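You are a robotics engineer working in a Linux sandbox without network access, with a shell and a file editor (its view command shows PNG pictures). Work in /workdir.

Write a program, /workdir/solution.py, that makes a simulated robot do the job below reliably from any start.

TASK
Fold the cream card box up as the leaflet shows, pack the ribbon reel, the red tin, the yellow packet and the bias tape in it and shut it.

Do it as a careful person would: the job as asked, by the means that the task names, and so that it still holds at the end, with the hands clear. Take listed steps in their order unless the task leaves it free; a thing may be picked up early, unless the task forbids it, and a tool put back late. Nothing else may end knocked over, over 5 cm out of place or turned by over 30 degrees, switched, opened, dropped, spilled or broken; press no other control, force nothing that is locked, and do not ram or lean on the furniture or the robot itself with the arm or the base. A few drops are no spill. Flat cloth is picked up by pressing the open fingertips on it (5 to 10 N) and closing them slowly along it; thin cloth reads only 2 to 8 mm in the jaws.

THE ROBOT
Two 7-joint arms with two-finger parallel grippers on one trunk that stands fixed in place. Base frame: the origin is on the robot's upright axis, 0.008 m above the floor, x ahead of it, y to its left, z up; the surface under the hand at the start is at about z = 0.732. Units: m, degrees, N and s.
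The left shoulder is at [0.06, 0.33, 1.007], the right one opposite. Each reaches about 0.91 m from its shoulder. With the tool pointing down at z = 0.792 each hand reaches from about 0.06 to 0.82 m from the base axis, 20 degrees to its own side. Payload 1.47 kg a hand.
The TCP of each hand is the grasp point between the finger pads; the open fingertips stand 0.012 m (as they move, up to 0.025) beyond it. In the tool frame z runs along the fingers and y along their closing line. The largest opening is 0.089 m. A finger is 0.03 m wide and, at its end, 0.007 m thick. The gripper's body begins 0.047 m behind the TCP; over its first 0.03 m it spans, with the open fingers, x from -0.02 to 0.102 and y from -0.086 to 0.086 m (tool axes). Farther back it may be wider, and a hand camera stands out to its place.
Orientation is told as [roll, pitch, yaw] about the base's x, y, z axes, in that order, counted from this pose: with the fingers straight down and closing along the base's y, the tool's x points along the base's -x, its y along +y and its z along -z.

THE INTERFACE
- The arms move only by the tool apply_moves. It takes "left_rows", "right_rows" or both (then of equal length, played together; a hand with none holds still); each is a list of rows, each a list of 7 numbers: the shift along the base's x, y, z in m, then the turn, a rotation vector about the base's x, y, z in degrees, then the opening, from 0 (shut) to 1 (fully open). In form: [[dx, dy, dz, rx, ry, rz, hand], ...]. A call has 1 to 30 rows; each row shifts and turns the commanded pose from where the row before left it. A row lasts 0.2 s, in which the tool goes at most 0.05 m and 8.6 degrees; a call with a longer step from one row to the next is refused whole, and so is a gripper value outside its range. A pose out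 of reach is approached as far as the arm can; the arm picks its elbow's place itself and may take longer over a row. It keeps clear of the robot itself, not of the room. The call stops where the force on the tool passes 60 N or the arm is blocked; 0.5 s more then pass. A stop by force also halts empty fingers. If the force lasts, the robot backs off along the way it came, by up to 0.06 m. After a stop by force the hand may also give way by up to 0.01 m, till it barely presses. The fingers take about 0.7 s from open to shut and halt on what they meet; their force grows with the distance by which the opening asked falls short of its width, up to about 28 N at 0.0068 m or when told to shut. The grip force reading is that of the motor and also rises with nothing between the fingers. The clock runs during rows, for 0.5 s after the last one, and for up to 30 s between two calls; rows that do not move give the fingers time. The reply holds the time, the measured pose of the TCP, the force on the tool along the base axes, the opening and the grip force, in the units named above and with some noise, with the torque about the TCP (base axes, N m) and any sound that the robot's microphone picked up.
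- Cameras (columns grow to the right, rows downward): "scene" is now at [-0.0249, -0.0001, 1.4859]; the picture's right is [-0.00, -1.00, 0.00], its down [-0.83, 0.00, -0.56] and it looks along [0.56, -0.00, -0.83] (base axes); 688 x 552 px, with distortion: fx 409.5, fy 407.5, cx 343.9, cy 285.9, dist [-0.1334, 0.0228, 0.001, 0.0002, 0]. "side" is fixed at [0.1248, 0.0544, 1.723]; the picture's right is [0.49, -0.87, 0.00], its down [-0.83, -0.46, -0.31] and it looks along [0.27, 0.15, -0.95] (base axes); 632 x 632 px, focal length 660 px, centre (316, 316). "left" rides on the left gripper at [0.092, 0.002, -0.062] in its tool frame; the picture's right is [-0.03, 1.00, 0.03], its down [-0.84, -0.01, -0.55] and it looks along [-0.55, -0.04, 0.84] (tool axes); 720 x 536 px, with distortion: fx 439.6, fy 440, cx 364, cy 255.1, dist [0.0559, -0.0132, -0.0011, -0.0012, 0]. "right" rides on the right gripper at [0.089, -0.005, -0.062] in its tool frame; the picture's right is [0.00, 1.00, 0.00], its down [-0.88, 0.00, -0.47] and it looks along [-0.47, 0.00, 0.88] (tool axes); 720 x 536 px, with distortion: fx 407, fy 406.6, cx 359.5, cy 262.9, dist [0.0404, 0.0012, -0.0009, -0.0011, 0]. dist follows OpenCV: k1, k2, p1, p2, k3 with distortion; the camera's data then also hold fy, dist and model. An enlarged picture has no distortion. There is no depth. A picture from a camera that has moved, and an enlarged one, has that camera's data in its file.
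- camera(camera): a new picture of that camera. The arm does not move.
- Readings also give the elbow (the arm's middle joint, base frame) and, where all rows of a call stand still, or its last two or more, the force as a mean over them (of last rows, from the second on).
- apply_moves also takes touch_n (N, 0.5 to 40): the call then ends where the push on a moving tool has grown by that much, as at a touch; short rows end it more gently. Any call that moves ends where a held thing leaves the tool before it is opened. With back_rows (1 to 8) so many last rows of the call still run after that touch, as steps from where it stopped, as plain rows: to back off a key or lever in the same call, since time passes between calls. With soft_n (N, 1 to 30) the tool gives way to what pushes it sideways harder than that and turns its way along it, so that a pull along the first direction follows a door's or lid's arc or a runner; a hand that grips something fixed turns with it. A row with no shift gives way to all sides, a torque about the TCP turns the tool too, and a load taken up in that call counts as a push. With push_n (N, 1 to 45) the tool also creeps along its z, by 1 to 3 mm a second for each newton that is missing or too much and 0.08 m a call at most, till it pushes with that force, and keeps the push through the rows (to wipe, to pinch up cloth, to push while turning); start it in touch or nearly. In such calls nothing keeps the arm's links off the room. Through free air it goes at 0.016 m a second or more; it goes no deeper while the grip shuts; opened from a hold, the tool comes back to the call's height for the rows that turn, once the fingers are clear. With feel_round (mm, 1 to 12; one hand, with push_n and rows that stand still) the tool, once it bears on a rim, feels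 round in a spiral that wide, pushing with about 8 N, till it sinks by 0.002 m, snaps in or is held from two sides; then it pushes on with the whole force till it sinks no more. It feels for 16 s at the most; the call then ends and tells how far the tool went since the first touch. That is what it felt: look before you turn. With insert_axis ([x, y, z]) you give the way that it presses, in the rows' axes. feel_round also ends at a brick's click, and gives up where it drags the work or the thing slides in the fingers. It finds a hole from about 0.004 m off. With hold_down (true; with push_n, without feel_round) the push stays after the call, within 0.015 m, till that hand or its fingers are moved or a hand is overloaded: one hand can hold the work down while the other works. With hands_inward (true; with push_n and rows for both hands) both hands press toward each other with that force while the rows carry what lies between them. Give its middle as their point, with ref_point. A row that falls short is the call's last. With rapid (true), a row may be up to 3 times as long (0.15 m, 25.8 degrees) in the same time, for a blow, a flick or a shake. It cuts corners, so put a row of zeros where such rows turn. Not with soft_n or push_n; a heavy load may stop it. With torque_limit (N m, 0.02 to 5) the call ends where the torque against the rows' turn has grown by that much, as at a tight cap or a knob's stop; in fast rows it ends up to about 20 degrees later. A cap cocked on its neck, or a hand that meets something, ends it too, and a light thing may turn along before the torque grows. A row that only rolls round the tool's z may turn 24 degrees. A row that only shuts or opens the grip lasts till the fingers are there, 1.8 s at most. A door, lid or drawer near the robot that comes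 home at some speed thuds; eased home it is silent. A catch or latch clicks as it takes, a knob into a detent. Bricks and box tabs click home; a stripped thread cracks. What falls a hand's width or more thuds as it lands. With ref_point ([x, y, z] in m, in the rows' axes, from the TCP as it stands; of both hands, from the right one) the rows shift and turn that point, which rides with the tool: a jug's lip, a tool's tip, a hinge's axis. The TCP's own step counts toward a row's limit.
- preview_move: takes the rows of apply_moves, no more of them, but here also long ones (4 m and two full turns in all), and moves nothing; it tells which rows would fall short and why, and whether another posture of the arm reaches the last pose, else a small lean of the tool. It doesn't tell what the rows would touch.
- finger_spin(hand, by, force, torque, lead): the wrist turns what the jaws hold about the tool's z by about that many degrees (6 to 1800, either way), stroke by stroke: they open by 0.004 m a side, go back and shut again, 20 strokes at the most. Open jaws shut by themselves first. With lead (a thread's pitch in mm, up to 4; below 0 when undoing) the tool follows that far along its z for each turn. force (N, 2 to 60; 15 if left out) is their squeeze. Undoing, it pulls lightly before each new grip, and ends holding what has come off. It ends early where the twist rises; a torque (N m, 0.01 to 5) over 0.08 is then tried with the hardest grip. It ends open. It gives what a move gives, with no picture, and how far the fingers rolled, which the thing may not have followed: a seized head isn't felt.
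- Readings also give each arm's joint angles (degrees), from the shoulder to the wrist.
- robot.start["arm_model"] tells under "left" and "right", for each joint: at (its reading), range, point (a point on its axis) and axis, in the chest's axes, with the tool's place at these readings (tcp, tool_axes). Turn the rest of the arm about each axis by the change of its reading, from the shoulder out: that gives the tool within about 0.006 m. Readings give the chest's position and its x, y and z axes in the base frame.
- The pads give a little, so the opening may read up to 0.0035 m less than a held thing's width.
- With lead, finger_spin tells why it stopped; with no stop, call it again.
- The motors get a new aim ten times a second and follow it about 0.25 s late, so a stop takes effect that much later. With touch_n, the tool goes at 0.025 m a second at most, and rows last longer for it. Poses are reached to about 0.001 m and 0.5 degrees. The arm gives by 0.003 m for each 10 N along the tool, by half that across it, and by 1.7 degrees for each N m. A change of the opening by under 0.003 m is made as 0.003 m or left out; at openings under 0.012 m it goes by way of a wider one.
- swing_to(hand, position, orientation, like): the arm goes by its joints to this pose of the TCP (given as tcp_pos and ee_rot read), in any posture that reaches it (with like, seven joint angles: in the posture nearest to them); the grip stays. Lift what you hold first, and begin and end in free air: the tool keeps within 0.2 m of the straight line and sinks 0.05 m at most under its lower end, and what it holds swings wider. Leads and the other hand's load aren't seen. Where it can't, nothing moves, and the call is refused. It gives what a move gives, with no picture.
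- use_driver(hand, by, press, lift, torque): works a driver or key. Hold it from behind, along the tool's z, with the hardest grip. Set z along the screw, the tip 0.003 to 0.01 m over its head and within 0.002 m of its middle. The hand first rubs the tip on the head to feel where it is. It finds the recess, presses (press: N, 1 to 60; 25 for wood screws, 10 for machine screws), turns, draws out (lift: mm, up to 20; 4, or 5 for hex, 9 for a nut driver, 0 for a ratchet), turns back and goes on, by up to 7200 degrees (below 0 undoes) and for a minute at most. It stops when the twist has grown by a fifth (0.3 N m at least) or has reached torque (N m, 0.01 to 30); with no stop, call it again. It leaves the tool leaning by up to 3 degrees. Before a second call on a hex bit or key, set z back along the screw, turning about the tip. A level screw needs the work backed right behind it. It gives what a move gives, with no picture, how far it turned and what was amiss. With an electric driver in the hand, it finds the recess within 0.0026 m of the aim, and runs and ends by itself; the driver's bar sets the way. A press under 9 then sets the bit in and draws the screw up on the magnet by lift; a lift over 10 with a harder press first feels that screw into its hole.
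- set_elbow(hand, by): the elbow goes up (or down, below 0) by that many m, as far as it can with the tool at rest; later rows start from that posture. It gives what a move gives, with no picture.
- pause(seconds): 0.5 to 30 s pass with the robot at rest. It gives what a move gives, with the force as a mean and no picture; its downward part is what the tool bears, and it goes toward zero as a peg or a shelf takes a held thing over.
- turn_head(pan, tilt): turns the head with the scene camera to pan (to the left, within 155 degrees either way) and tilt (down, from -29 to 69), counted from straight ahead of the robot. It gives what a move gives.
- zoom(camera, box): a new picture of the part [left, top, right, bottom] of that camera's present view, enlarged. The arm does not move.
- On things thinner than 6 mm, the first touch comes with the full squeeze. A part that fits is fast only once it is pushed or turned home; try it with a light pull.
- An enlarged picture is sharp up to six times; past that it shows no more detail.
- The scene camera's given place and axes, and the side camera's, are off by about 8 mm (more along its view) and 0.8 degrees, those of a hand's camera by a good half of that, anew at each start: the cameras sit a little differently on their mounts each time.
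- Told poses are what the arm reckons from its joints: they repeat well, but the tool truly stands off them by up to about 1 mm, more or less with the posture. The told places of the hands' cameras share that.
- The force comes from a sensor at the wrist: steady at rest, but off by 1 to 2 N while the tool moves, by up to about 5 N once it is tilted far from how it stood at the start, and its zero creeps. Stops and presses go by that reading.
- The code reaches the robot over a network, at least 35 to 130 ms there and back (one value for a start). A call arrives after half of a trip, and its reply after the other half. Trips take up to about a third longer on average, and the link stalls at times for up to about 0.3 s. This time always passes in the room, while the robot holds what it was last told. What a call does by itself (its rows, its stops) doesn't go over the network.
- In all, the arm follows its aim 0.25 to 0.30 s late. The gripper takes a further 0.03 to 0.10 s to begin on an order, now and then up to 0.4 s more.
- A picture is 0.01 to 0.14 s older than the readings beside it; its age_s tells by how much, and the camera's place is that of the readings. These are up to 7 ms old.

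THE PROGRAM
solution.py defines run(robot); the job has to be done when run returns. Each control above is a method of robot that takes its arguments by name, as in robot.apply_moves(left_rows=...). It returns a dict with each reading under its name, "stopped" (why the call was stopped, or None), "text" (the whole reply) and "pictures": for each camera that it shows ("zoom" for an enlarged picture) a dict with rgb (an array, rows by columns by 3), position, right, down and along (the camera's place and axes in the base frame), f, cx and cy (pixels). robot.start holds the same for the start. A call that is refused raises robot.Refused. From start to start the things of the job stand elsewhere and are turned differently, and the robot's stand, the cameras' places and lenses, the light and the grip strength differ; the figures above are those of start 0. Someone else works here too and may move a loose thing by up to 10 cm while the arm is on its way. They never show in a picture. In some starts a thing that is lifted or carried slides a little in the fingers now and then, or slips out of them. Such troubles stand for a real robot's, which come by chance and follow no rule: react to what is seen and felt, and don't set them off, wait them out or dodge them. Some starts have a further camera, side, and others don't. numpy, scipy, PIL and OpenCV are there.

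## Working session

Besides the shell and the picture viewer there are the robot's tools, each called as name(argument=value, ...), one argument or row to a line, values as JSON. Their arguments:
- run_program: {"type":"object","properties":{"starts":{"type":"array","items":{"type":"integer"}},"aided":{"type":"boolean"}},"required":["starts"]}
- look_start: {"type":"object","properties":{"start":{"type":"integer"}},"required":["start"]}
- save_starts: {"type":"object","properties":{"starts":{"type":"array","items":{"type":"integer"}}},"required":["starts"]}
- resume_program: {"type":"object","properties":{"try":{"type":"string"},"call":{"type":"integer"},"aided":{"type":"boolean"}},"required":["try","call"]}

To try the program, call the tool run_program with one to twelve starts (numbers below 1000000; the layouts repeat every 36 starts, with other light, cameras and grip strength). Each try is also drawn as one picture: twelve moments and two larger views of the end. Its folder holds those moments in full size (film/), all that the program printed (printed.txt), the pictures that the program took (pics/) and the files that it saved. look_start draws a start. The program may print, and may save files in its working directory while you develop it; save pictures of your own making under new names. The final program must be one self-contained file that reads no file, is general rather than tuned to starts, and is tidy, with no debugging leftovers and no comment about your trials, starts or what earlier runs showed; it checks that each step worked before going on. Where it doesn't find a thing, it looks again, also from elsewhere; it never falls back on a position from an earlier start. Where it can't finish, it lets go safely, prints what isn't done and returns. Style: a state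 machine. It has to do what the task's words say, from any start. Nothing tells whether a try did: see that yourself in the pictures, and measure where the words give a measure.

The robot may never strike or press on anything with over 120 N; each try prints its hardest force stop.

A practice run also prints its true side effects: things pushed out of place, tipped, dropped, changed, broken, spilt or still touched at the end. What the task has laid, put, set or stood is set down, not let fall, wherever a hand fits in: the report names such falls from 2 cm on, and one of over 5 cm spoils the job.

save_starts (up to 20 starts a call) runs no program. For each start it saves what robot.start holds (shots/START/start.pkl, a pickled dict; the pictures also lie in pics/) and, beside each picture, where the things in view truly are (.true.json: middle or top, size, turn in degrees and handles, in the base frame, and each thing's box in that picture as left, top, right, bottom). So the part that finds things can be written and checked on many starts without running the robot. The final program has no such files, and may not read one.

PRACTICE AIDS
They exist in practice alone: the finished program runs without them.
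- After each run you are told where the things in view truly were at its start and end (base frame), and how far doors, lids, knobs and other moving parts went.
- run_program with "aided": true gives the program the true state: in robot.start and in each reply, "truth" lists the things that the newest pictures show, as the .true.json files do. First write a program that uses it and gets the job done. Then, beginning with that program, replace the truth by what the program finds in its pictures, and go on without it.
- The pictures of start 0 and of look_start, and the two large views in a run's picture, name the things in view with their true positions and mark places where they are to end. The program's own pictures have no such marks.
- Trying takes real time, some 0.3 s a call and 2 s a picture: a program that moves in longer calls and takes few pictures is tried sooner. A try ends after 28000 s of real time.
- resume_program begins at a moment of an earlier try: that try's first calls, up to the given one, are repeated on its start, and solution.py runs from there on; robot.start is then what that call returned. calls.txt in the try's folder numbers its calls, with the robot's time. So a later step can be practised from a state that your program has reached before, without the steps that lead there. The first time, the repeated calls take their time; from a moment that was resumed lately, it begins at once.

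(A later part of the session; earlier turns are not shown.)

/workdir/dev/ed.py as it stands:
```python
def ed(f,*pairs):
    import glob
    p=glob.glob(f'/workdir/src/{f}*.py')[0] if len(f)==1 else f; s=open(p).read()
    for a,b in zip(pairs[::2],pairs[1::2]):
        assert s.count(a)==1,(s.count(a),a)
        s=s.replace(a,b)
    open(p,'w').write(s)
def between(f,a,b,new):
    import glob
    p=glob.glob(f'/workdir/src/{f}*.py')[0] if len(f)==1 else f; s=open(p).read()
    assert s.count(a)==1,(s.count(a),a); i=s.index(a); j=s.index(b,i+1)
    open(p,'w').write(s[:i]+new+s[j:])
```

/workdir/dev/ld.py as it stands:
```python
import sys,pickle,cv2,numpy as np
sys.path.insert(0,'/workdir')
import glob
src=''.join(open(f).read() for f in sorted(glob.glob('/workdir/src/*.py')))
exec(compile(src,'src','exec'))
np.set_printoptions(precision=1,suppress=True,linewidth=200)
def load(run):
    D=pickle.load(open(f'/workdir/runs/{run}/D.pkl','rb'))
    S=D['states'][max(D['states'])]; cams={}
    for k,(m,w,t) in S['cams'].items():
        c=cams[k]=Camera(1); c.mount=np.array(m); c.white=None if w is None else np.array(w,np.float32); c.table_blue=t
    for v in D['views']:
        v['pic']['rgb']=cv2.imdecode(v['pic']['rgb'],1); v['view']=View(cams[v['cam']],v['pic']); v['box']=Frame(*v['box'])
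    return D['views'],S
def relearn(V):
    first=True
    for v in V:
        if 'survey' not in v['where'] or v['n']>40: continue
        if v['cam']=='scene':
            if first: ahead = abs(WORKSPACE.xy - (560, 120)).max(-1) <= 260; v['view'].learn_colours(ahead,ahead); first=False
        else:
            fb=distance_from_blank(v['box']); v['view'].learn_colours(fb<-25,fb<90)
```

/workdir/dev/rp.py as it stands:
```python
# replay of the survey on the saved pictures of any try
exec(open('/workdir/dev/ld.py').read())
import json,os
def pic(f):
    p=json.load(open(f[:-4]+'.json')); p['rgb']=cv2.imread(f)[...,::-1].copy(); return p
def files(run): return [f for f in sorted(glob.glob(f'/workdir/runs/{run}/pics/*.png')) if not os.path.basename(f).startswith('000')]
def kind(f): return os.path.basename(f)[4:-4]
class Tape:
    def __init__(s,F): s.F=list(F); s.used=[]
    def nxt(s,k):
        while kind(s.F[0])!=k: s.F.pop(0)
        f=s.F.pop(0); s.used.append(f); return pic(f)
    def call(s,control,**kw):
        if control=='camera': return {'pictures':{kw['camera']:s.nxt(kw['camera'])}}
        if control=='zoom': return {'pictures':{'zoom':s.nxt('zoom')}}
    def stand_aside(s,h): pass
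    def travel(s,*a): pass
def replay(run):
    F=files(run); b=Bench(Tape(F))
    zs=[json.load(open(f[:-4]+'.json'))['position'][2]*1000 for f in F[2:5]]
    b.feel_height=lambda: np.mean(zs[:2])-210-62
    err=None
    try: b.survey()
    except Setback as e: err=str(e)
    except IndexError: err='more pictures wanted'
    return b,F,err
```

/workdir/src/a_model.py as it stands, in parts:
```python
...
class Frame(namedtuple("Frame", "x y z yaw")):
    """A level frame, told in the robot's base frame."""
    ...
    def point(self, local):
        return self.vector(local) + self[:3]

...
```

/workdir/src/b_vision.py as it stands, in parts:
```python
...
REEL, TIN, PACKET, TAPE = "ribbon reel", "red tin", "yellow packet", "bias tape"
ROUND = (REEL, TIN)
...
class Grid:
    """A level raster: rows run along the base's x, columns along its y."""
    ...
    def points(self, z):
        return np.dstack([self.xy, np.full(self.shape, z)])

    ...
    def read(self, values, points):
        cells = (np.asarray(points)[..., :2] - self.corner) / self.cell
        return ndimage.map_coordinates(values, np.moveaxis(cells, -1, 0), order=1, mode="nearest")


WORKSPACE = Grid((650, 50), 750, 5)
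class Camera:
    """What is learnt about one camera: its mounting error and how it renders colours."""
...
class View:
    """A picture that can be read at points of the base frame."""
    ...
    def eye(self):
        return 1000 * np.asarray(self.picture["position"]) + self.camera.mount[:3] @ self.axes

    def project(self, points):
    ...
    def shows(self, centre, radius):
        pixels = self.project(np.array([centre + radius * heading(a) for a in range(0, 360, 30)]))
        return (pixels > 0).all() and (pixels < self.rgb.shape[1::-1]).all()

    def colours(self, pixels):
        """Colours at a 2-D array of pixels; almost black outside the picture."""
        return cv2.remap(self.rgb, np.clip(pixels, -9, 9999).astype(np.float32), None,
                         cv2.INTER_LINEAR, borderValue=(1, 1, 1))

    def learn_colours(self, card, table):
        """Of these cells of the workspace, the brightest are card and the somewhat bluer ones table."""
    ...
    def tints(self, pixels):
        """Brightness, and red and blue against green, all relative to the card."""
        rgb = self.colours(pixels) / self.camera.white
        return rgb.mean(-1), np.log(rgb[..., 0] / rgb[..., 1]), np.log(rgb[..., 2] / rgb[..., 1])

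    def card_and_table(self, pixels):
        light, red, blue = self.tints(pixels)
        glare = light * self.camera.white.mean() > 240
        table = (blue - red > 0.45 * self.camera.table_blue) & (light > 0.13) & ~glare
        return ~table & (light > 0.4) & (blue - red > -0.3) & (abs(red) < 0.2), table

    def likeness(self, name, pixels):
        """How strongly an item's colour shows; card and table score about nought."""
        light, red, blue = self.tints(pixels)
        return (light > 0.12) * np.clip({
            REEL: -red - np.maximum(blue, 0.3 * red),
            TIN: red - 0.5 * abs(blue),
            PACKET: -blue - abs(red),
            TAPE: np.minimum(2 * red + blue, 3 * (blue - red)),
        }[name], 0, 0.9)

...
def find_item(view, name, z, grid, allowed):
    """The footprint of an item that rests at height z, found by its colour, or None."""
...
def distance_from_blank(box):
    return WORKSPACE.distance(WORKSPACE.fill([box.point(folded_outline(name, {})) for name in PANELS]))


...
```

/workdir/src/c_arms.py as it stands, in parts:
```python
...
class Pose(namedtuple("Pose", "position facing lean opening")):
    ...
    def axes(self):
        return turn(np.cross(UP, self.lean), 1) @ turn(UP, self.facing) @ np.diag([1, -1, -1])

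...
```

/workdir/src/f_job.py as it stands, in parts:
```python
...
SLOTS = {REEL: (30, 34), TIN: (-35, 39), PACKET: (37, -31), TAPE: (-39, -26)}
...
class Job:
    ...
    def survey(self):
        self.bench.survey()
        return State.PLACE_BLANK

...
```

save_starts(
  starts=[2038,2039,2040,2041,2042,2043,2044,2045,2046,2047,2048,2049,2050,2051,2052,2053,2054,2055,2056,2057],
)

```text
shots/2038: start.pkl, pics/000_scene.true.json, pics/000_right.true.json, pics/000_left.true.json, pics/000_side.true.json
shots/2039: start.pkl, pics/000_scene.true.json, pics/000_right.true.json, pics/000_left.true.json, pics/000_side.true.json
shots/2040: start.pkl, pics/000_scene.true.json, pics/000_right.true.json, pics/000_left.true.json, pics/000_side.true.json
shots/2041: start.pkl, pics/000_scene.true.json, pics/000_right.true.json, pics/000_left.true.json, pics/000_side.true.json
shots/2042: start.pkl, pics/000_scene.true.json, pics/000_right.true.json, pics/000_left.true.json, pics/000_side.true.json
shots/2043: start.pkl, pics/000_scene.true.json, pics/000_right.true.json, pics/000_left.true.json, pics/000_side.true.json
shots/2044: start.pkl, pics/000_scene.true.json, pics/000_right.true.json, pics/000_left.true.json, pics/000_side.true.json
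shots/2045: start.pkl, pics/000_scene.true.json, pics/000_right.true.json, pics/000_left.true.json, pics/000_side.true.json
shots/2046: start.pkl, pics/000_scene.true.json, pics/000_right.true.json, pics/000_left.true.json, pics/000_side.true.json
shots/2047: start.pkl, pics/000_scene.true.json, pics/000_right.true.json, pics/000_left.true.json, pics/000_side.true.json
shots/2048: start.pkl, pics/000_scene.true.json, pics/000_right.true.json, pics/000_left.true.json, pics/000_side.true.json
shots/2049: start.pkl, pics/000_scene.true.json, pics/000_right.true.json, pics/000_left.true.json, pics/000_side.true.json
shots/2050: start.pkl, pics/000_scene.true.json, pics/000_right.true.json, pics/000_left.true.json, pics/000_side.true.json
shots/2051: start.pkl, pics/000_scene.true.json, pics/000_right.true.json, pics/000_left.true.json, pics/000_side.true.json
shots/2052: start.pkl, pics/000_scene.true.json, pics/000_right.true.json, pics/000_left.true.json, pics/000_side.true.json
shots/2053: start.pkl, pics/000_scene.true.json, pics/000_right.true.json, pics/000_left.true.json, pics/000_side.true.json
shots/2054: start.pkl, pics/000_scene.true.json, pics/000_right.true.json, pics/000_left.true.json, pics/000_side.true.json
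shots/2055: start.pkl, pics/000_scene.true.json, pics/000_right.true.json, pics/000_left.true.json, pics/000_side.true.json
shots/2056: start.pkl, pics/000_scene.true.json, pics/000_right.true.json, pics/000_left.true.json, pics/000_side.true.json
shots/2057: start.pkl, pics/000_scene.true.json, pics/000_right.true.json, pics/000_left.true.json, pics/000_side.true.json
```

save_starts(
  starts=[2058,2059,2060,2061,2062,2063,2064,2065,2066,2067,2068,2069,2070,2071,2072,2073,2074,2075,2076,2077],
)

```text
shots/2058: start.pkl, pics/000_scene.true.json, pics/000_right.true.json, pics/000_left.true.json, pics/000_side.true.json
shots/2059: start.pkl, pics/000_scene.true.json, pics/000_right.true.json, pics/000_left.true.json, pics/000_side.true.json
shots/2060: start.pkl, pics/000_scene.true.json, pics/000_right.true.json, pics/000_left.true.json, pics/000_side.true.json
shots/2061: start.pkl, pics/000_scene.true.json, pics/000_right.true.json, pics/000_left.true.json, pics/000_side.true.json
shots/2062: start.pkl, pics/000_scene.true.json, pics/000_right.true.json, pics/000_left.true.json, pics/000_side.true.json
shots/2063: start.pkl, pics/000_scene.true.json, pics/000_right.true.json, pics/000_left.true.json, pics/000_side.true.json
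shots/2064: start.pkl, pics/000_scene.true.json, pics/000_right.true.json, pics/000_left.true.json, pics/000_side.true.json
shots/2065: start.pkl, pics/000_scene.true.json, pics/000_right.true.json, pics/000_left.true.json, pics/000_side.true.json
shots/2066: start.pkl, pics/000_scene.true.json, pics/000_right.true.json, pics/000_left.true.json, pics/000_side.true.json
shots/2067: start.pkl, pics/000_scene.true.json, pics/000_right.true.json, pics/000_left.true.json, pics/000_side.true.json
shots/2068: start.pkl, pics/000_scene.true.json, pics/000_right.true.json, pics/000_left.true.json, pics/000_side.true.json
shots/2069: start.pkl, pics/000_scene.true.json, pics/000_right.true.json, pics/000_left.true.json, pics/000_side.true.json
shots/2070: start.pkl, pics/000_scene.true.json, pics/000_right.true.json, pics/000_left.true.json, pics/000_side.true.json
shots/2071: start.pkl, pics/000_scene.true.json, pics/000_right.true.json, pics/000_left.true.json, pics/000_side.true.json
shots/2072: start.pkl, pics/000_scene.true.json, pics/000_right.true.json, pics/000_left.true.json, pics/000_side.true.json
shots/2073: start.pkl, pics/000_scene.true.json, pics/000_right.true.json, pics/000_left.true.json, pics/000_side.true.json
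shots/2074: start.pkl, pics/000_scene.true.json, pics/000_right.true.json, pics/000_left.true.json, pics/000_side.true.json
shots/2075: start.pkl, pics/000_scene.true.json, pics/000_right.true.json, pics/000_left.true.json, pics/000_side.true.json
shots/2076: start.pkl, pics/000_scene.true.json, pics/000_right.true.json, pics/000_left.true.json, pics/000_side.true.json
shots/2077: start.pkl, pics/000_scene.true.json, pics/000_right.true.json, pics/000_left.true.json, pics/000_side.true.json
```

save_starts(
  starts=[2078,2079,2080,2081,2082,2083,2084,2085,2086,2087,2088,2089,2090,2091,2092,2093,2094,2095,2096,2097],
)

```text
shots/2078: start.pkl, pics/000_scene.true.json, pics/000_right.true.json, pics/000_left.true.json, pics/000_side.true.json
shots/2079: start.pkl, pics/000_scene.true.json, pics/000_right.true.json, pics/000_left.true.json, pics/000_side.true.json
shots/2080: start.pkl, pics/000_scene.true.json, pics/000_right.true.json, pics/000_left.true.json, pics/000_side.true.json
shots/2081: start.pkl, pics/000_scene.true.json, pics/000_right.true.json, pics/000_left.true.json, pics/000_side.true.json
shots/2082: start.pkl, pics/000_scene.true.json, pics/000_right.true.json, pics/000_left.true.json, pics/000_side.true.json
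shots/2083: start.pkl, pics/000_scene.true.json, pics/000_right.true.json, pics/000_left.true.json, pics/000_side.true.json
shots/2084: start.pkl, pics/000_scene.true.json, pics/000_right.true.json, pics/000_left.true.json, pics/000_side.true.json
shots/2085: start.pkl, pics/000_scene.true.json, pics/000_right.true.json, pics/000_left.true.json, pics/000_side.true.json
shots/2086: start.pkl, pics/000_scene.true.json, pics/000_right.true.json, pics/000_left.true.json, pics/000_side.true.json
shots/2087: start.pkl, pics/000_scene.true.json, pics/000_right.true.json, pics/000_left.true.json, pics/000_side.true.json
shots/2088: start.pkl, pics/000_scene.true.json, pics/000_right.true.json, pics/000_left.true.json, pics/000_side.true.json
shots/2089: start.pkl, pics/000_scene.true.json, pics/000_right.true.json, pics/000_left.true.json, pics/000_side.true.json
shots/2090: start.pkl, pics/000_scene.true.json, pics/000_right.true.json, pics/000_left.true.json, pics/000_side.true.json
shots/2091: start.pkl, pics/000_scene.true.json, pics/000_right.true.json, pics/000_left.true.json, pics/000_side.true.json
shots/2092: start.pkl, pics/000_scene.true.json, pics/000_right.true.json, pics/000_left.true.json, pics/000_side.true.json
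shots/2093: start.pkl, pics/000_scene.true.json, pics/000_right.true.json, pics/000_left.true.json, pics/000_side.true.json
shots/2094: start.pkl, pics/000_scene.true.json, pics/000_right.true.json, pics/000_left.true.json, pics/000_side.true.json
shots/2095: start.pkl, pics/000_scene.true.json, pics/000_right.true.json, pics/000_left.true.json, pics/000_side.true.json
shots/2096: start.pkl, pics/000_scene.true.json, pics/000_right.true.json, pics/000_left.true.json, pics/000_side.true.json
shots/2097: start.pkl, pics/000_scene.true.json, pics/000_right.true.json, pics/000_left.true.json, pics/000_side.true.json
```

save_starts(
  starts=[2098,2099,2100,2101,2102,2103,2104,2105,2106,2107,2108,2109,2110,2111,2112,2113,2114,2115,2116,2117],
)

```text
shots/2098: start.pkl, pics/000_scene.true.json, pics/000_right.true.json, pics/000_left.true.json, pics/000_side.true.json
shots/2099: start.pkl, pics/000_scene.true.json, pics/000_right.true.json, pics/000_left.true.json, pics/000_side.true.json
shots/2100: start.pkl, pics/000_scene.true.json, pics/000_right.true.json, pics/000_left.true.json, pics/000_side.true.json
shots/2101: start.pkl, pics/000_scene.true.json, pics/000_right.true.json, pics/000_left.true.json, pics/000_side.true.json
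shots/2102: start.pkl, pics/000_scene.true.json, pics/000_right.true.json, pics/000_left.true.json, pics/000_side.true.json
shots/2103: start.pkl, pics/000_scene.true.json, pics/000_right.true.json, pics/000_left.true.json, pics/000_side.true.json
shots/2104: start.pkl, pics/000_scene.true.json, pics/000_right.true.json, pics/000_left.true.json, pics/000_side.true.json
shots/2105: start.pkl, pics/000_scene.true.json, pics/000_right.true.json, pics/000_left.true.json, pics/000_side.true.json
shots/2106: start.pkl, pics/000_scene.true.json, pics/000_right.true.json, pics/000_left.true.json, pics/000_side.true.json
shots/2107: start.pkl, pics/000_scene.true.json, pics/000_right.true.json, pics/000_left.true.json, pics/000_side.true.json
shots/2108: start.pkl, pics/000_scene.true.json, pics/000_right.true.json, pics/000_left.true.json, pics/000_side.true.json
shots/2109: start.pkl, pics/000_scene.true.json, pics/000_right.true.json, pics/000_left.true.json, pics/000_side.true.json
shots/2110: start.pkl, pics/000_scene.true.json, pics/000_right.true.json, pics/000_left.true.json, pics/000_side.true.json
shots/2111: start.pkl, pics/000_scene.true.json, pics/000_right.true.json, pics/000_left.true.json, pics/000_side.true.json
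shots/2112: start.pkl, pics/000_scene.true.json, pics/000_right.true.json, pics/000_left.true.json, pics/000_side.true.json
shots/2113: start.pkl, pics/000_scene.true.json, pics/000_right.true.json, pics/000_left.true.json, pics/000_side.true.json
shots/2114: start.pkl, pics/000_scene.true.json, pics/000_right.true.json, pics/000_left.true.json, pics/000_side.true.json
shots/2115: start.pkl, pics/000_scene.true.json, pics/000_right.true.json, pics/000_left.true.json, pics/000_side.true.json
shots/2116: start.pkl, pics/000_scene.true.json, pics/000_right.true.json, pics/000_left.true.json, pics/000_side.true.json
shots/2117: start.pkl, pics/000_scene.true.json, pics/000_right.true.json, pics/000_left.true.json, pics/000_side.true.json
```

save_starts(
  starts=[2118,2119,2120,2121,2122,2123,2124,2125,2126,2127,2128,2129,2130,2131,2132,2133,2134,2135,2136,2137],
)

```text
shots/2118: start.pkl, pics/000_scene.true.json, pics/000_right.true.json, pics/000_left.true.json, pics/000_side.true.json
shots/2119: start.pkl, pics/000_scene.true.json, pics/000_right.true.json, pics/000_left.true.json, pics/000_side.true.json
shots/2120: start.pkl, pics/000_scene.true.json, pics/000_right.true.json, pics/000_left.true.json, pics/000_side.true.json
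shots/2121: start.pkl, pics/000_scene.true.json, pics/000_right.true.json, pics/000_left.true.json, pics/000_side.true.json
shots/2122: start.pkl, pics/000_scene.true.json, pics/000_right.true.json, pics/000_left.true.json, pics/000_side.true.json
shots/2123: start.pkl, pics/000_scene.true.json, pics/000_right.true.json, pics/000_left.true.json, pics/000_side.true.json
shots/2124: start.pkl, pics/000_scene.true.json, pics/000_right.true.json, pics/000_left.true.json, pics/000_side.true.json
shots/2125: start.pkl, pics/000_scene.true.json, pics/000_right.true.json, pics/000_left.true.json, pics/000_side.true.json
shots/2126: start.pkl, pics/000_scene.true.json, pics/000_right.true.json, pics/000_left.true.json, pics/000_side.true.json
shots/2127: start.pkl, pics/000_scene.true.json, pics/000_right.true.json, pics/000_left.true.json, pics/000_side.true.json
shots/2128: start.pkl, pics/000_scene.true.json, pics/000_right.true.json, pics/000_left.true.json, pics/000_side.true.json
shots/2129: start.pkl, pics/000_scene.true.json, pics/000_right.true.json, pics/000_left.true.json, pics/000_side.true.json
shots/2130: start.pkl, pics/000_scene.true.json, pics/000_right.true.json, pics/000_left.true.json, pics/000_side.true.json
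shots/2131: start.pkl, pics/000_scene.true.json, pics/000_right.true.json, pics/000_left.true.json, pics/000_side.true.json
shots/2132: start.pkl, pics/000_scene.true.json, pics/000_right.true.json, pics/000_left.true.json, pics/000_side.true.json
shots/2133: start.pkl, pics/000_scene.true.json, pics/000_right.true.json, pics/000_left.true.json, pics/000_side.true.json
shots/2134: start.pkl, pics/000_scene.true.json, pics/000_right.true.json, pics/000_left.true.json, pics/000_side.true.json
shots/2135: start.pkl, pics/000_scene.true.json, pics/000_right.true.json, pics/000_left.true.json, pics/000_side.true.json
shots/2136: start.pkl, pics/000_scene.true.json, pics/000_right.true.json, pics/000_left.true.json, pics/000_side.true.json
shots/2137: start.pkl, pics/000_scene.true.json, pics/000_right.true.json, pics/000_left.true.json, pics/000_side.true.json
```

save_starts(
  starts=[2138,2139,2140,2141,2142,2143,2144,2145,2146,2147,2148,2149,2150,2151,2152,2153,2154,2155,2156,2157],
)

```text
shots/2138: start.pkl, pics/000_scene.true.json, pics/000_right.true.json, pics/000_left.true.json, pics/000_side.true.json
shots/2139: start.pkl, pics/000_scene.true.json, pics/000_right.true.json, pics/000_left.true.json, pics/000_side.true.json
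shots/2140: start.pkl, pics/000_scene.true.json, pics/000_right.true.json, pics/000_left.true.json, pics/000_side.true.json
shots/2141: start.pkl, pics/000_scene.true.json, pics/000_right.true.json, pics/000_left.true.json, pics/000_side.true.json
shots/2142: start.pkl, pics/000_scene.true.json, pics/000_right.true.json, pics/000_left.true.json, pics/000_side.true.json
shots/2143: start.pkl, pics/000_scene.true.json, pics/000_right.true.json, pics/000_left.true.json, pics/000_side.true.json
shots/2144: start.pkl, pics/000_scene.true.json, pics/000_right.true.json, pics/000_left.true.json, pics/000_side.true.json
shots/2145: start.pkl, pics/000_scene.true.json, pics/000_right.true.json, pics/000_left.true.json, pics/000_side.true.json
shots/2146: start.pkl, pics/000_scene.true.json, pics/000_right.true.json, pics/000_left.true.json, pics/000_side.true.json
shots/2147: start.pkl, pics/000_scene.true.json, pics/000_right.true.json, pics/000_left.true.json, pics/000_side.true.json
shots/2148: start.pkl, pics/000_scene.true.json, pics/000_right.true.json, pics/000_left.true.json, pics/000_side.true.json
shots/2149: start.pkl, pics/000_scene.true.json, pics/000_right.true.json, pics/000_left.true.json, pics/000_side.true.json
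shots/2150: start.pkl, pics/000_scene.true.json, pics/000_right.true.json, pics/000_left.true.json, pics/000_side.true.json
shots/2151: start.pkl, pics/000_scene.true.json, pics/000_right.true.json, pics/000_left.true.json, pics/000_side.true.json
shots/2152: start.pkl, pics/000_scene.true.json, pics/000_right.true.json, pics/000_left.true.json, pics/000_side.true.json
shots/2153: start.pkl, pics/000_scene.true.json, pics/000_right.true.json, pics/000_left.true.json, pics/000_side.true.json
shots/2154: start.pkl, pics/000_scene.true.json, pics/000_right.true.json, pics/000_left.true.json, pics/000_side.true.json
shots/2155: start.pkl, pics/000_scene.true.json, pics/000_right.true.json, pics/000_left.true.json, pics/000_side.true.json
shots/2156: start.pkl, pics/000_scene.true.json, pics/000_right.true.json, pics/000_left.true.json, pics/000_side.true.json
shots/2157: start.pkl, pics/000_scene.true.json, pics/000_right.true.json, pics/000_left.true.json, pics/000_side.true.json
```

save_starts(
  starts=[2158,2159,2160,2161,2162,2163,2164,2165,2166,2167,2168,2169,2170,2171,2172,2173,2174,2175,2176,2177],
)

```text
shots/2158: start.pkl, pics/000_scene.true.json, pics/000_right.true.json, pics/000_left.true.json, pics/000_side.true.json
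shots/2159: start.pkl, pics/000_scene.true.json, pics/000_right.true.json, pics/000_left.true.json, pics/000_side.true.json
shots/2160: start.pkl, pics/000_scene.true.json, pics/000_right.true.json, pics/000_left.true.json, pics/000_side.true.json
shots/2161: start.pkl, pics/000_scene.true.json, pics/000_right.true.json, pics/000_left.true.json, pics/000_side.true.json
shots/2162: start.pkl, pics/000_scene.true.json, pics/000_right.true.json, pics/000_left.true.json, pics/000_side.true.json
shots/2163: start.pkl, pics/000_scene.true.json, pics/000_right.true.json, pics/000_left.true.json, pics/000_side.true.json
shots/2164: start.pkl, pics/000_scene.true.json, pics/000_right.true.json, pics/000_left.true.json, pics/000_side.true.json
shots/2165: start.pkl, pics/000_scene.true.json, pics/000_right.true.json, pics/000_left.true.json, pics/000_side.true.json
shots/2166: start.pkl, pics/000_scene.true.json, pics/000_right.true.json, pics/000_left.true.json, pics/000_side.true.json
shots/2167: start.pkl, pics/000_scene.true.json, pics/000_right.true.json, pics/000_left.true.json, pics/000_side.true.json
shots/2168: start.pkl, pics/000_scene.true.json, pics/000_right.true.json, pics/000_left.true.json, pics/000_side.true.json
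shots/2169: start.pkl, pics/000_scene.true.json, pics/000_right.true.json, pics/000_left.true.json, pics/000_side.true.json
shots/2170: start.pkl, pics/000_scene.true.json, pics/000_right.true.json, pics/000_left.true.json, pics/000_side.true.json
shots/2171: start.pkl, pics/000_scene.true.json, pics/000_right.true.json, pics/000_left.true.json, pics/000_side.true.json
shots/2172: start.pkl, pics/000_scene.true.json, pics/000_right.true.json, pics/000_left.true.json, pics/000_side.true.json
shots/2173: start.pkl, pics/000_scene.true.json, pics/000_right.true.json, pics/000_left.true.json, pics/000_side.true.json
shots/2174: start.pkl, pics/000_scene.true.json, pics/000_right.true.json, pics/000_left.true.json, pics/000_side.true.json
shots/2175: start.pkl, pics/000_scene.true.json, pics/000_right.true.json, pics/000_left.true.json, pics/000_side.true.json
shots/2176: start.pkl, pics/000_scene.true.json, pics/000_right.true.json, pics/000_left.true.json, pics/000_side.true.json
shots/2177: start.pkl, pics/000_scene.true.json, pics/000_right.true.json, pics/000_left.true.json, pics/000_side.true.json
```

```bash
cd /workdir && cat > dev/mkset.py <<'EOF'
# one light-weight record per view: picture file, camera state, box, true items
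exec(open('/workdir/dev/rp.py').read())
from multiprocessing import Pool
cv2.setNumThreads(1)
def shot(s):
    out=[]; ALL={}
    for f in glob.glob(f'shots/{s}/pics/*.true.json'): ALL.update({t['name']:t for t in json.load(open(f))['things']})
    t=ALL['cream card box']; c=1000*np.array(t['centre']); tb=Frame(c[0],c[1],c[2]-1.5,t['yaw']); fb=distance_from_blank(tb)
    for cam in ('scene','right','left'):
        T={t['name']:t for t in json.load(open(f'shots/{s}/pics/000_{cam}.true.json'))['things']}
        f=f'shots/{s}/pics/000_{cam}.png'; v=View(Camera(1),pic(f))
        try: v.learn_colours(fb<-25,fb<90)
        except Setback: continue
        if v.camera.white.mean()<130: continue
        px=v.project(WORKSPACE.points(tb.z)); L,R,B=v.tints(px); m=(fb>25)&(fb<150)&(B-R>0.03)&(L>.2)
        row=dict(s=s,cam=cam,f=f,white=v.camera.white,tb=v.camera.table_blue,box=tuple(tb),table=np.percentile(np.c_[L[m]*v.camera.white.mean(),R[m],B[m],(B-R)[m]],[10,50,90],axis=0) if m.sum()>50 else None,items={},truth={n:ALL[n] for n in SLOTS if n in ALL})
        for n in SLOTS:
            if n not in T: continue
            c=1000*np.array(T[n]['centre'])
            if not v.shows(c,40): continue
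            g=Grid(c,50,1); L,R,B=v.tints(v.project(g.points(tb.z+18)))
            sc={REEL:-R-B,TIN:R-.5*abs(B),PACKET:-B-abs(R),TAPE:np.minimum(R+B,3*B)}[n]*(L>.3)
            sm=ndimage.gaussian_filter(sc,2); k=sm>np.sort(sm.ravel())[-{REEL:500,TIN:900,PACKET:1200,TAPE:1200}[n]]
            k&=L>np.median(L[k])
            row['items'][n]=(np.median(L[k]),np.median(R[k]),np.median(B[k]))
        out.append(row)
    return out
if __name__=='__main__':
    with Pool(2) as p: rows=sum(p.map(shot,sorted(map(int,os.listdir('shots')))),[])
    pickle.dump(rows,open('/tmp/rows.pkl','wb'))
EOF
time python3 dev/mkset.py 2>&1 | tail -3; cat > /tmp/b.py <<'EOF'
import pickle,numpy as np,cv2
np.set_printoptions(precision=2,suppress=True,linewidth=200)
rows=pickle.load(open('/tmp/rows.pkl','rb'))
im=np.full((800,1100,3),255,np.uint8); P=lambda r,b:(int(500+r*350),int(350-b*350))
for k in np.arange(-1.4,1.7,.2): cv2.line(im,P(k,-2),P(k,2),(0,0,0) if abs(k)<.01 else (225,)*3); cv2.line(im,P(-2,k),P(2,k),(0,0,0) if abs(k)<.01 else (225,)*3)
C={'ribbon reel':(0,150,0),'red tin':(0,0,220),'yellow packet':(0,170,200),'bias tape':(200,0,160)}
for r in rows:
    for n,(L,R,B) in r['items'].items():
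        if np.isfinite(R): cv2.circle(im,P(R,B),3,C[n],-1 if r['cam']=='scene' else 1)
    if r['table'] is not None: cv2.circle(im,P(*r['table'][1,1:3]),2,(220,150,0),-1)
cv2.imwrite('/workdir/m.png',im)
for cam in ('scene','right','left'):
    Q=[r for r in rows if r['cam']==cam and r['table'] is not None]; print(cam,len(Q),'clipped',np.mean([r['white'].max()>262 for r in Q]),np.mean([r['white'].min()>250 for r in Q]))
    print(' bright',[(r['s'],int(r['table'][2,0])) for r in sorted(Q,key=lambda r:-r['table'][2,0])[:10]])
    print(' pale',[(r['s'],round(float(r['table'][1,3]),2)) for r in sorted(Q,key=lambda r:r['table'][1,3])[:10]])
    print(' dark',[(r['s'],int(r['white'].mean())) for r in sorted(Q,key=lambda r:r['white'].mean())[:6]])
EOF
python3 /tmp/b.py
```

```text
  return _methods._mean(a, axis=axis, dtype=dtype,
numpy/_core/_methods.py:144: RuntimeWarning: invalid value encountered in divide
  ret = ret.dtype.type(ret / rcount)
scene 260 clipped 0.17692307692307693 0.08461538461538462
 bright [(123, 250), (2052, 248), (2076, 248), (2165, 248), (1101, 247), (39, 245), (2013, 244), (2014, 242), (2056, 240), (2124, 239)]
 pale [(2139, 0.07), (39, 0.08), (1101, 0.12), (2046, 0.13), (2124, 0.16), (105, 0.16), (2150, 0.17), (18, 0.17), (136, 0.18), (2012, 0.18)]
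 dark [(133, 173), (2115, 182), (2021, 182), (2091, 186), (2069, 186), (2079, 190)]
right 210 clipped 0.20476190476190476 0.10476190476190476
 bright [(2052, 263), (2022, 262), (2076, 258), (131, 251), (0, 250), (2080, 242), (103, 239), (2050, 239), (2043, 238), (2003, 238)]
 pale [(2046, 0.15), (119, 0.16), (2102, 0.18), (2012, 0.19), (2053, 0.19), (2041, 0.19), (2063, 0.2), (120, 0.2), (27, 0.21), (2137, 0.21)]
 dark [(2140, 162), (2073, 168), (2115, 172), (2130, 179), (101, 180), (2069, 180)]
left 259 clipped 0.09266409266409266 0.023166023166023165
 bright [(2026, 263), (2117, 262), (2009, 250), (0, 238), (29, 233), (2035, 233), (2160, 229), (2022, 228), (127, 228), (2086, 228)]
 pale [(2056, 0.07), (105, 0.17), (33, 0.19), (18, 0.24), (2046, 0.24), (2116, 0.25), (2103, 0.25), (2104, 0.26), (2133, 0.27), (136, 0.27)]
 dark [(2004, 155), (2119, 156), (2115, 172), (2109, 175), (2002, 178), (2069, 180)]
real	0m15.163s
user	0m26.450s
sys	0m1.913s
```

View /workdir/m.png

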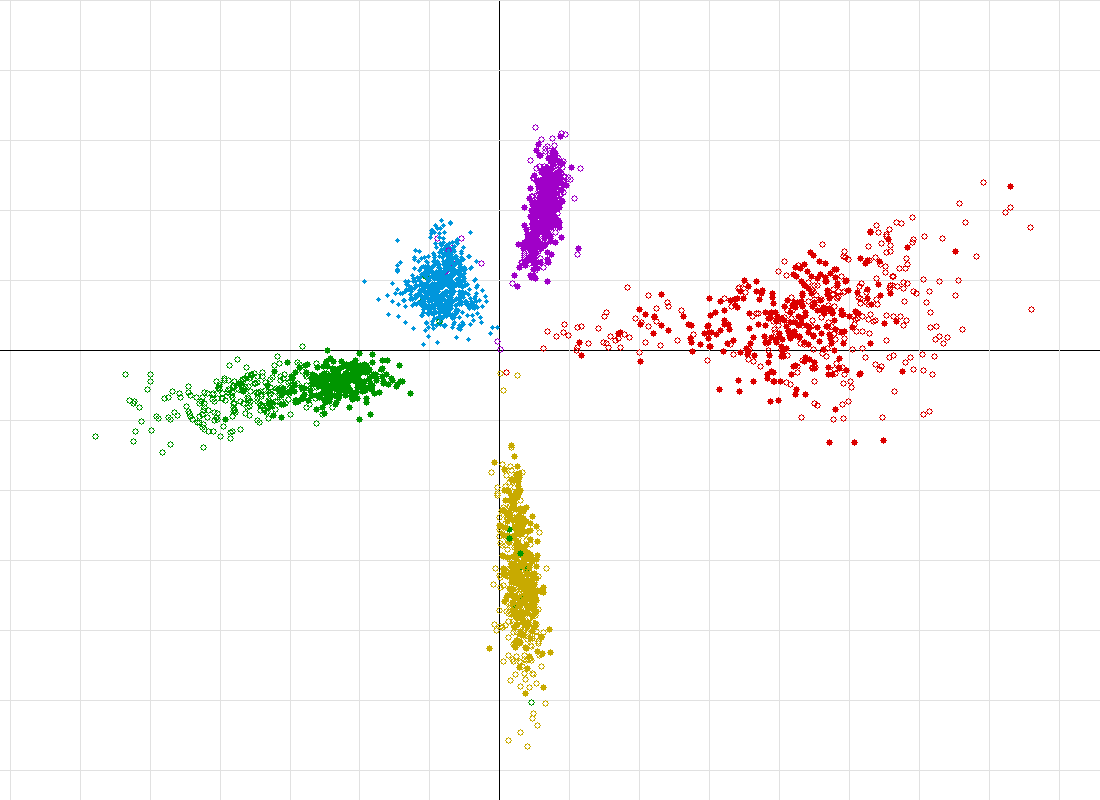

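```bash
cd /workdir && python3 -c "
from PIL import Image,ImageDraw
L=[(2052,'scene'),(2076,'scene'),(2165,'scene'),(2139,'scene'),(2046,'scene'),(2013,'scene'),(2052,'right'),(2022,'right'),(2076,'right'),(2026,'left'),(2117,'left'),(2056,'left')]
M=Image.new('RGB',(1440,810))
for i,(r,n) in enumerate(L):
    im=Image.open(f'shots/{r}/pics/000_{n}.png')
    if n=='scene': w,h=im.size; im=im.crop((w*.15,h*.15,w*.85,h*.8))
    im=im.resize((360,270)); ImageDraw.Draw(im).text((3,3),f'{r} {n}',fill=(255,0,0)); M.paste(im,(360*(i%4),270*(i//4)))
M.save('m.png')"
```

```text
(no output)
```

View /workdir/m.png

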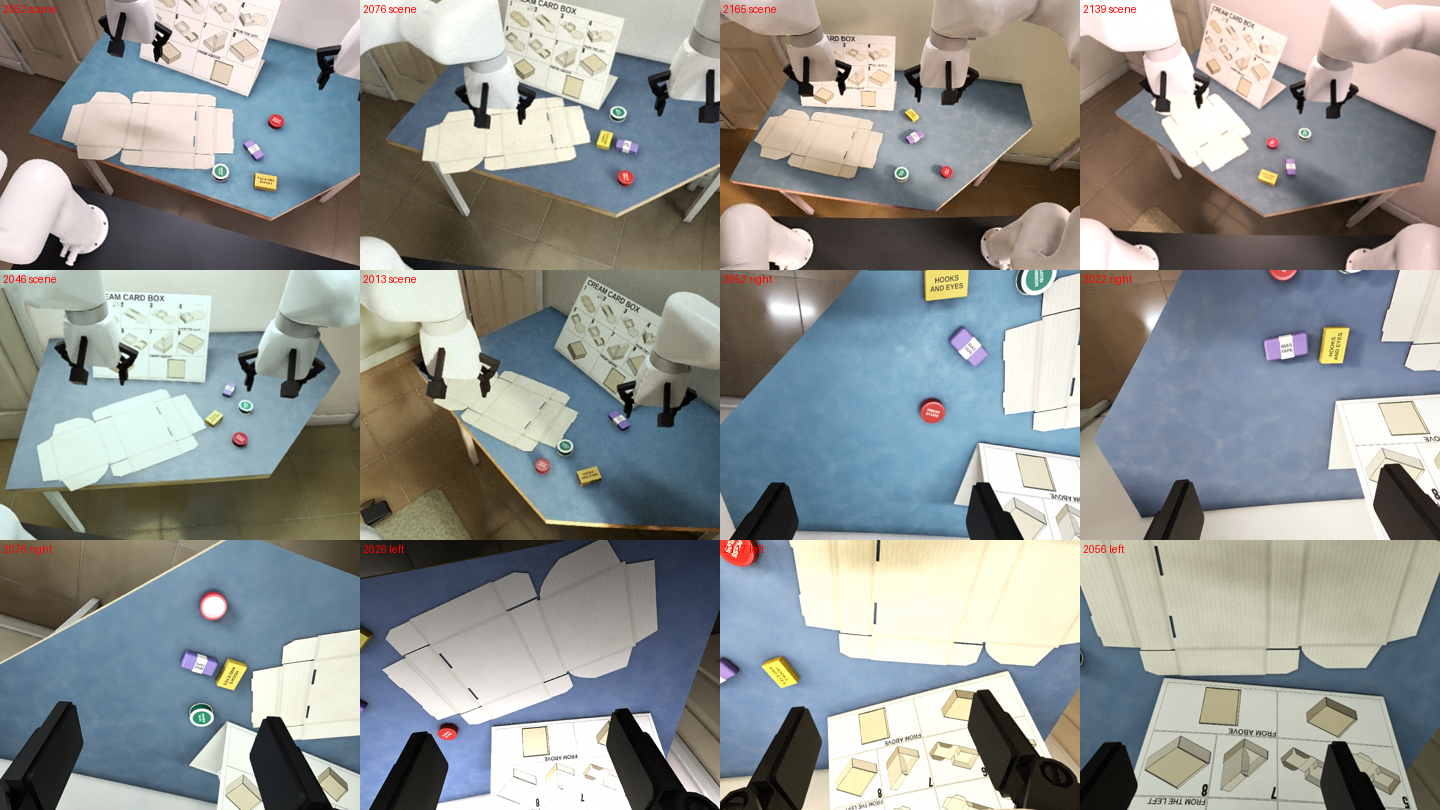

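```bash
cd /workdir && cat > dev/tsurvey.py <<'EOF'
exec(open('/workdir/dev/rp.py').read())
from multiprocessing import Pool
cv2.setNumThreads(1)
def one(run):
    b,F,err=replay(run)
    return dict(run=run,err=err,box=tuple(b.box),room=None if b.room is None else b.room.astype(np.float16),obst=None if b.room is None else b.from_obstacles.astype(np.float16),items={n:i.centre for n,i in b.items.items()},
                cams={k:(c.mount,c.white,c.table_blue) for k,c in b.cameras.items()},extra=len(b.arms.used)-5)
R={}
for d in sorted(glob.glob('/workdir/runs/*_start*')):
    run=os.path.basename(d)
    if [kind(f) for f in files(run)[:5]]==['scene','zoom','right','left','left']: R[run.split('start')[1]]=run
with Pool(2) as p: out=p.map(one,list(R.values()),1)
pickle.dump(out,open(sys.argv[1],'wb'))
print(len(out),[(o['run'],o['err'],o['extra']) for o in out if o['err'] or o['extra']])
EOF
export OMP_NUM_THREADS=1 OPENBLAS_NUM_THREADS=1; time python3 dev/tsurvey.py /tmp/sv_old.pkl 2>&1 | tail
```

```text
183 [('145_start1101', 'cannot see the ribbon reel', 4)]
real	2m11.083s
user	4m5.833s
sys	0m7.390s
```

```bash
cd /workdir && cat > dev/tclose.py <<'EOF'
# tclose.py survey.pkl out.pkl [items]: measure the items in every right-hand picture
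exec(open('/workdir/dev/rp.py').read())
from multiprocessing import Pool
cv2.setNumThreads(1)
NAMES=[n for n in SLOTS if len(sys.argv)<4 or n.split()[1] in sys.argv[3]]
def one(o):
    c=Camera(1); c.mount,c.white,c.table_blue=o['cams']['right']; room=o['room'].astype(float); z=o['box'][2]; out={}
    for f in files(o['run']):
        if kind(f)!='right': continue
        v=View(c,pic(f)); look=v.eye+v.axes[2]*(z-v.eye[2])/v.axes[2][2]
        if v.eye[2]-z>300: continue
        g0=Grid(look,220,3); px=v.project(g0.points(z+18)); al=WORKSPACE.read(room,g0.xy)>-5
        for n in NAMES:
            sm=ndimage.gaussian_filter(v.likeness(n,px)*al,2)
            if sm.max()<0.1: continue
            p=g0.xy[np.unravel_index(sm.argmax(),sm.shape)]
            if not v.shows(np.r_[p,z+18],45): continue
            g=Grid(np.round(p),80,1); it=find_item(v,n,z,g,WORKSPACE.read(room,g.xy)>-5)
            out[f,n]=(p,sm.max(),v.eye[2]-z,None if it is None else (it.centre,it.length,it.width,it.yaw,it.whole))
    return out
S=pickle.load(open(sys.argv[1],'rb')); out={}
with Pool(2) as p:
    for r in p.map(one,S,1): out.update(r)
pickle.dump(out,open(sys.argv[2],'wb'))
EOF
cat > dev/tclose2.py <<'EOF'
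import pickle,sys,numpy as np
from collections import defaultdict
np.set_printoptions(precision=2,suppress=True,linewidth=200)
D=pickle.load(open(sys.argv[1],'rb'))
for n in sorted({k[1] for k in D}):
    Q={f:v for (f,m),v in D.items() if m==n}; W=[v for v in Q.values() if v[3] and v[3][4]]
    print(n,'views',len(Q),'found',sum(v[3] is not None for v in Q.values()),'whole',len(W),'peak',np.percentile([v[1] for v in W],[0,1,5,50]),'len',np.percentile([v[3][1] for v in W],[1,50,99]),'wid',np.percentile([v[3][2] for v in W],[1,50,99]))
    R=defaultdict(lambda:[0,0])
    for f,v in Q.items():
        if v[3] and v[2]<215: R[f.split('/')[-3]][1-int(v[3][4])]+=1
    print('   ',' '.join('%s:%d/%d'%(r.replace('_start','_'),b,a+b) for r,(a,b) in sorted(R.items(),key=lambda x:-x[1][1]/(sum(x[1])+2))[:8]))
EOF
export OMP_NUM_THREADS=1 OPENBLAS_NUM_THREADS=1; time python3 dev/tclose.py /tmp/sv_old.pkl /tmp/cl_old.pkl; python3 dev/tclose2.py /tmp/cl_old.pkl
```

```text
bias tape views 1931 found 1821 whole 1601 peak [0.16 0.19 0.5  0.78] len [59.09 67.08 74.53] wid [26.84 33.48 37.56]
    141_1043:5/8 117_1027:3/7 064_16:3/9 145_1106:14/56 067_22:1/3 076_52:2/8 076_56:1/3 102_208:1/3
red tin views 1929 found 1830 whole 1757 peak [0.14 0.27 0.64 0.8 ] len [37.41 45.34 49.62] wid [37.41 45.34 49.62]
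    108_215:3/7 145_1106:13/37 076_57:2/5 113_222:2/5 059_21:1/3 067_0:1/3 079_63:1/3 102_201:1/3
ribbon reel views 2310 found 2135 whole 2037 peak [0.16 0.44 0.53 0.66] len [43.59 50.76 58.28] wid [43.59 50.76 58.28]
    116_1013:4/6 067_15:2/4 113_227:2/4 143_1090:2/4 075_10:2/5 075_11:2/5 075_8:2/5 076_60:2/5
yellow packet views 2671 found 1940 whole 1465 peak [0.16 0.29 0.45 0.67] len [48.58 56.7  63.57] wid [33.76 38.05 41.26]
    145_1101:5/5 137_1071:5/11 115_1004:3/6 143_1086:3/6 115_1001:2/4 116_1019:2/4 135_1036:2/4 115_1010:3/8
real	1m27.519s
user	2m26.423s
sys	0m6.632s
```

```bash
cd /workdir && python3 - <<'EOF'
exec(open('/workdir/dev/ed.py').read())
ed('b','''        glare = light * self.camera.white.mean() > 240
        table = (blue - red > 0.45 * self.camera.table_blue) & (light > 0.13) & ~glare
''','''        burnt_out = self.colours(pixels)[..., 0] > 242
        table = (blue - red > 0.45 * self.camera.table_blue) & (light > 0.13) & ~burnt_out
''','TAPE: np.minimum(2 * red + blue, 3 * (blue - red)),','TAPE: np.minimum(2 * red + blue, 2 * blue - red),')
EOF
export OMP_NUM_THREADS=1 OPENBLAS_NUM_THREADS=1; python3 dev/tsurvey.py /tmp/sv_new.pkl; python3 dev/tclose.py /tmp/sv_new.pkl /tmp/cl_new.pkl; python3 dev/tclose2.py /tmp/cl_new.pkl
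cat > dev/cmp.py <<'EOF'
import pickle,numpy as np
A,B=(pickle.load(open(f'/tmp/sv_{k}.pkl','rb')) for k in ('old','new'))
B={b['run']:b for b in B}
for a in A:
    b=B.get(a['run'])
    if not b: continue
    d=((a['room']>0)!=(b['room']>0)).sum(); e=np.abs(np.subtract(a['box'],b['box'])).max(); it=max([np.linalg.norm(a['items'][n]-b['items'][n]) for n in a['items'] if n in b['items']])
    if d>150 or e>.3 or it>6: print(a['run'],'room cells',d,'box %.2f item %.1f'%(e,it))
A,B=(pickle.load(open(f'/tmp/cl_{k}.pkl','rb')) for k in ('old','new'))
w=lambda D,k: k in D and D[k][3] is not None and D[k][3][4]
for n in sorted({k[1] for k in B}):
    K=[k for k in set(A)|set(B) if k[1]==n]
    d=[np.linalg.norm(A[k][3][0]-B[k][3][0]) for k in K if w(A,k) and w(B,k)]
    print(n,'lost',sum(w(A,k) and not w(B,k) for k in K),'gained',sum(w(B,k) and not w(A,k) for k in K),'moved',np.round(np.percentile(d,[50,99,100]),1))
EOF
python3 dev/cmp.py
```

```text
183 []
bias tape views 1931 found 1824 whole 1618 peak [0.16 0.34 0.46 0.76] len [59.46 67.32 74.53] wid [27.79 33.64 37.56]
    141_1043:5/8 117_1027:3/7 064_16:3/9 067_22:1/3 076_52:2/8 076_56:1/3 102_208:1/3 135_1040:2/8
red tin views 1929 found 1830 whole 1757 peak [0.14 0.27 0.64 0.8 ] len [37.41 45.34 49.62] wid [37.41 45.34 49.62]
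    108_215:3/7 145_1106:13/37 076_57:2/5 113_222:2/5 059_21:1/3 067_0:1/3 079_63:1/3 102_201:1/3
ribbon reel views 2313 found 2135 whole 2037 peak [0.16 0.44 0.53 0.66] len [43.59 50.76 58.28] wid [43.59 50.76 58.28]
    116_1013:4/6 067_15:2/4 113_227:2/4 143_1090:2/4 075_10:2/5 075_11:2/5 075_8:2/5 076_60:2/5
yellow packet views 2671 found 1940 whole 1472 peak [0.16 0.3  0.45 0.67] len [48.58 56.73 63.57] wid [33.76 38.06 41.26]
    137_1071:5/11 115_1004:3/6 143_1086:3/6 115_1001:2/4 116_1019:2/4 135_1036:2/4 115_1010:3/8 116_1021:3/8
145_start1101 room cells 2102 box 0.00 item 13.1
bias tape lost 13 gained 30 moved [ 0.  13.5 16. ]
red tin lost 0 gained 0 moved [0.  0.  0.2]
ribbon reel lost 0 gained 0 moved [0. 0. 0.]
yellow packet lost 0 gained 7 moved [0. 0. 0.]
```

```bash
cd /workdir && cat > dev/mos.py <<'EOF'
exec(open('/workdir/dev/rp.py').read())
import random
SV={o['run']:o for o in pickle.load(open('/tmp/sv_new.pkl','rb'))}
A,B=(pickle.load(open(f'/tmp/cl_{k}.pkl','rb')) for k in ('old','new'))
w=lambda D,k: k in D and D[k][3] is not None and D[k][3][4]
def tile(k,D=B):
    f,n=k; o=SV[f.split('/')[-3]]; c=Camera(1); c.mount,c.white,c.table_blue=o['cams']['right']; v=View(c,pic(f)); e=D.get(k) or A[k]
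    g=Grid(e[0],59.5,1); im=np.clip(v.colours(v.project(g.points(o['box'][2]+18)))-10,0,255).astype(np.uint8)[...,::-1].copy()
    if k in D and e[3]:
        ce,l,wd,yaw,ok=e[3]; col=(0,200,0) if ok else (0,0,255); P=lambda p:np.round((p[...,:2]-g.corner)[...,::-1]).astype(np.int32)
        if n in ROUND: cv2.circle(im,tuple(map(int,P(ce))),int(l/2),col)
        else: cv2.polylines(im,[P(Frame(*ce,yaw).point([(a*l/2,b*wd/2,0) for a,b in((1,1),(1,-1),(-1,-1),(-1,1))]))],True,col)
    cv2.putText(im,f.split('start')[1].split('/')[0]+' '+f[-13:-10],(1,10),0,.35,(0,0,255)); return im
def mosaic(rows,W=12):
    T=[]
    for r in rows:
        r=[tile(k) for k in r]; T+=r+[np.zeros((120,120,3),np.uint8)]*(-len(r)%W)
    cv2.imwrite('/workdir/m.png',np.vstack([np.hstack(T[i:i+W]) for i in range(0,len(T),W)]))
def some(K,n):
    K=sorted(K); random.Random(1).shuffle(K); K=list({k[0].split('/')[-3]:k for k in K}.values()); return K[:n]
if __name__=='__main__':
    rows=[some([k for k in A if k[1]==TAPE and w(A,k) and (not w(B,k) or np.linalg.norm(A[k][3][0]-B[k][3][0])>2)],12)]
    for n in SLOTS: rows.append(some([k for k in B if k[1]==n and B[k][3] and not w(B,k) and B[k][2]<215],24))
    mosaic(rows)
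EOF
python3 dev/mos.py
```

```text
(no output)
```

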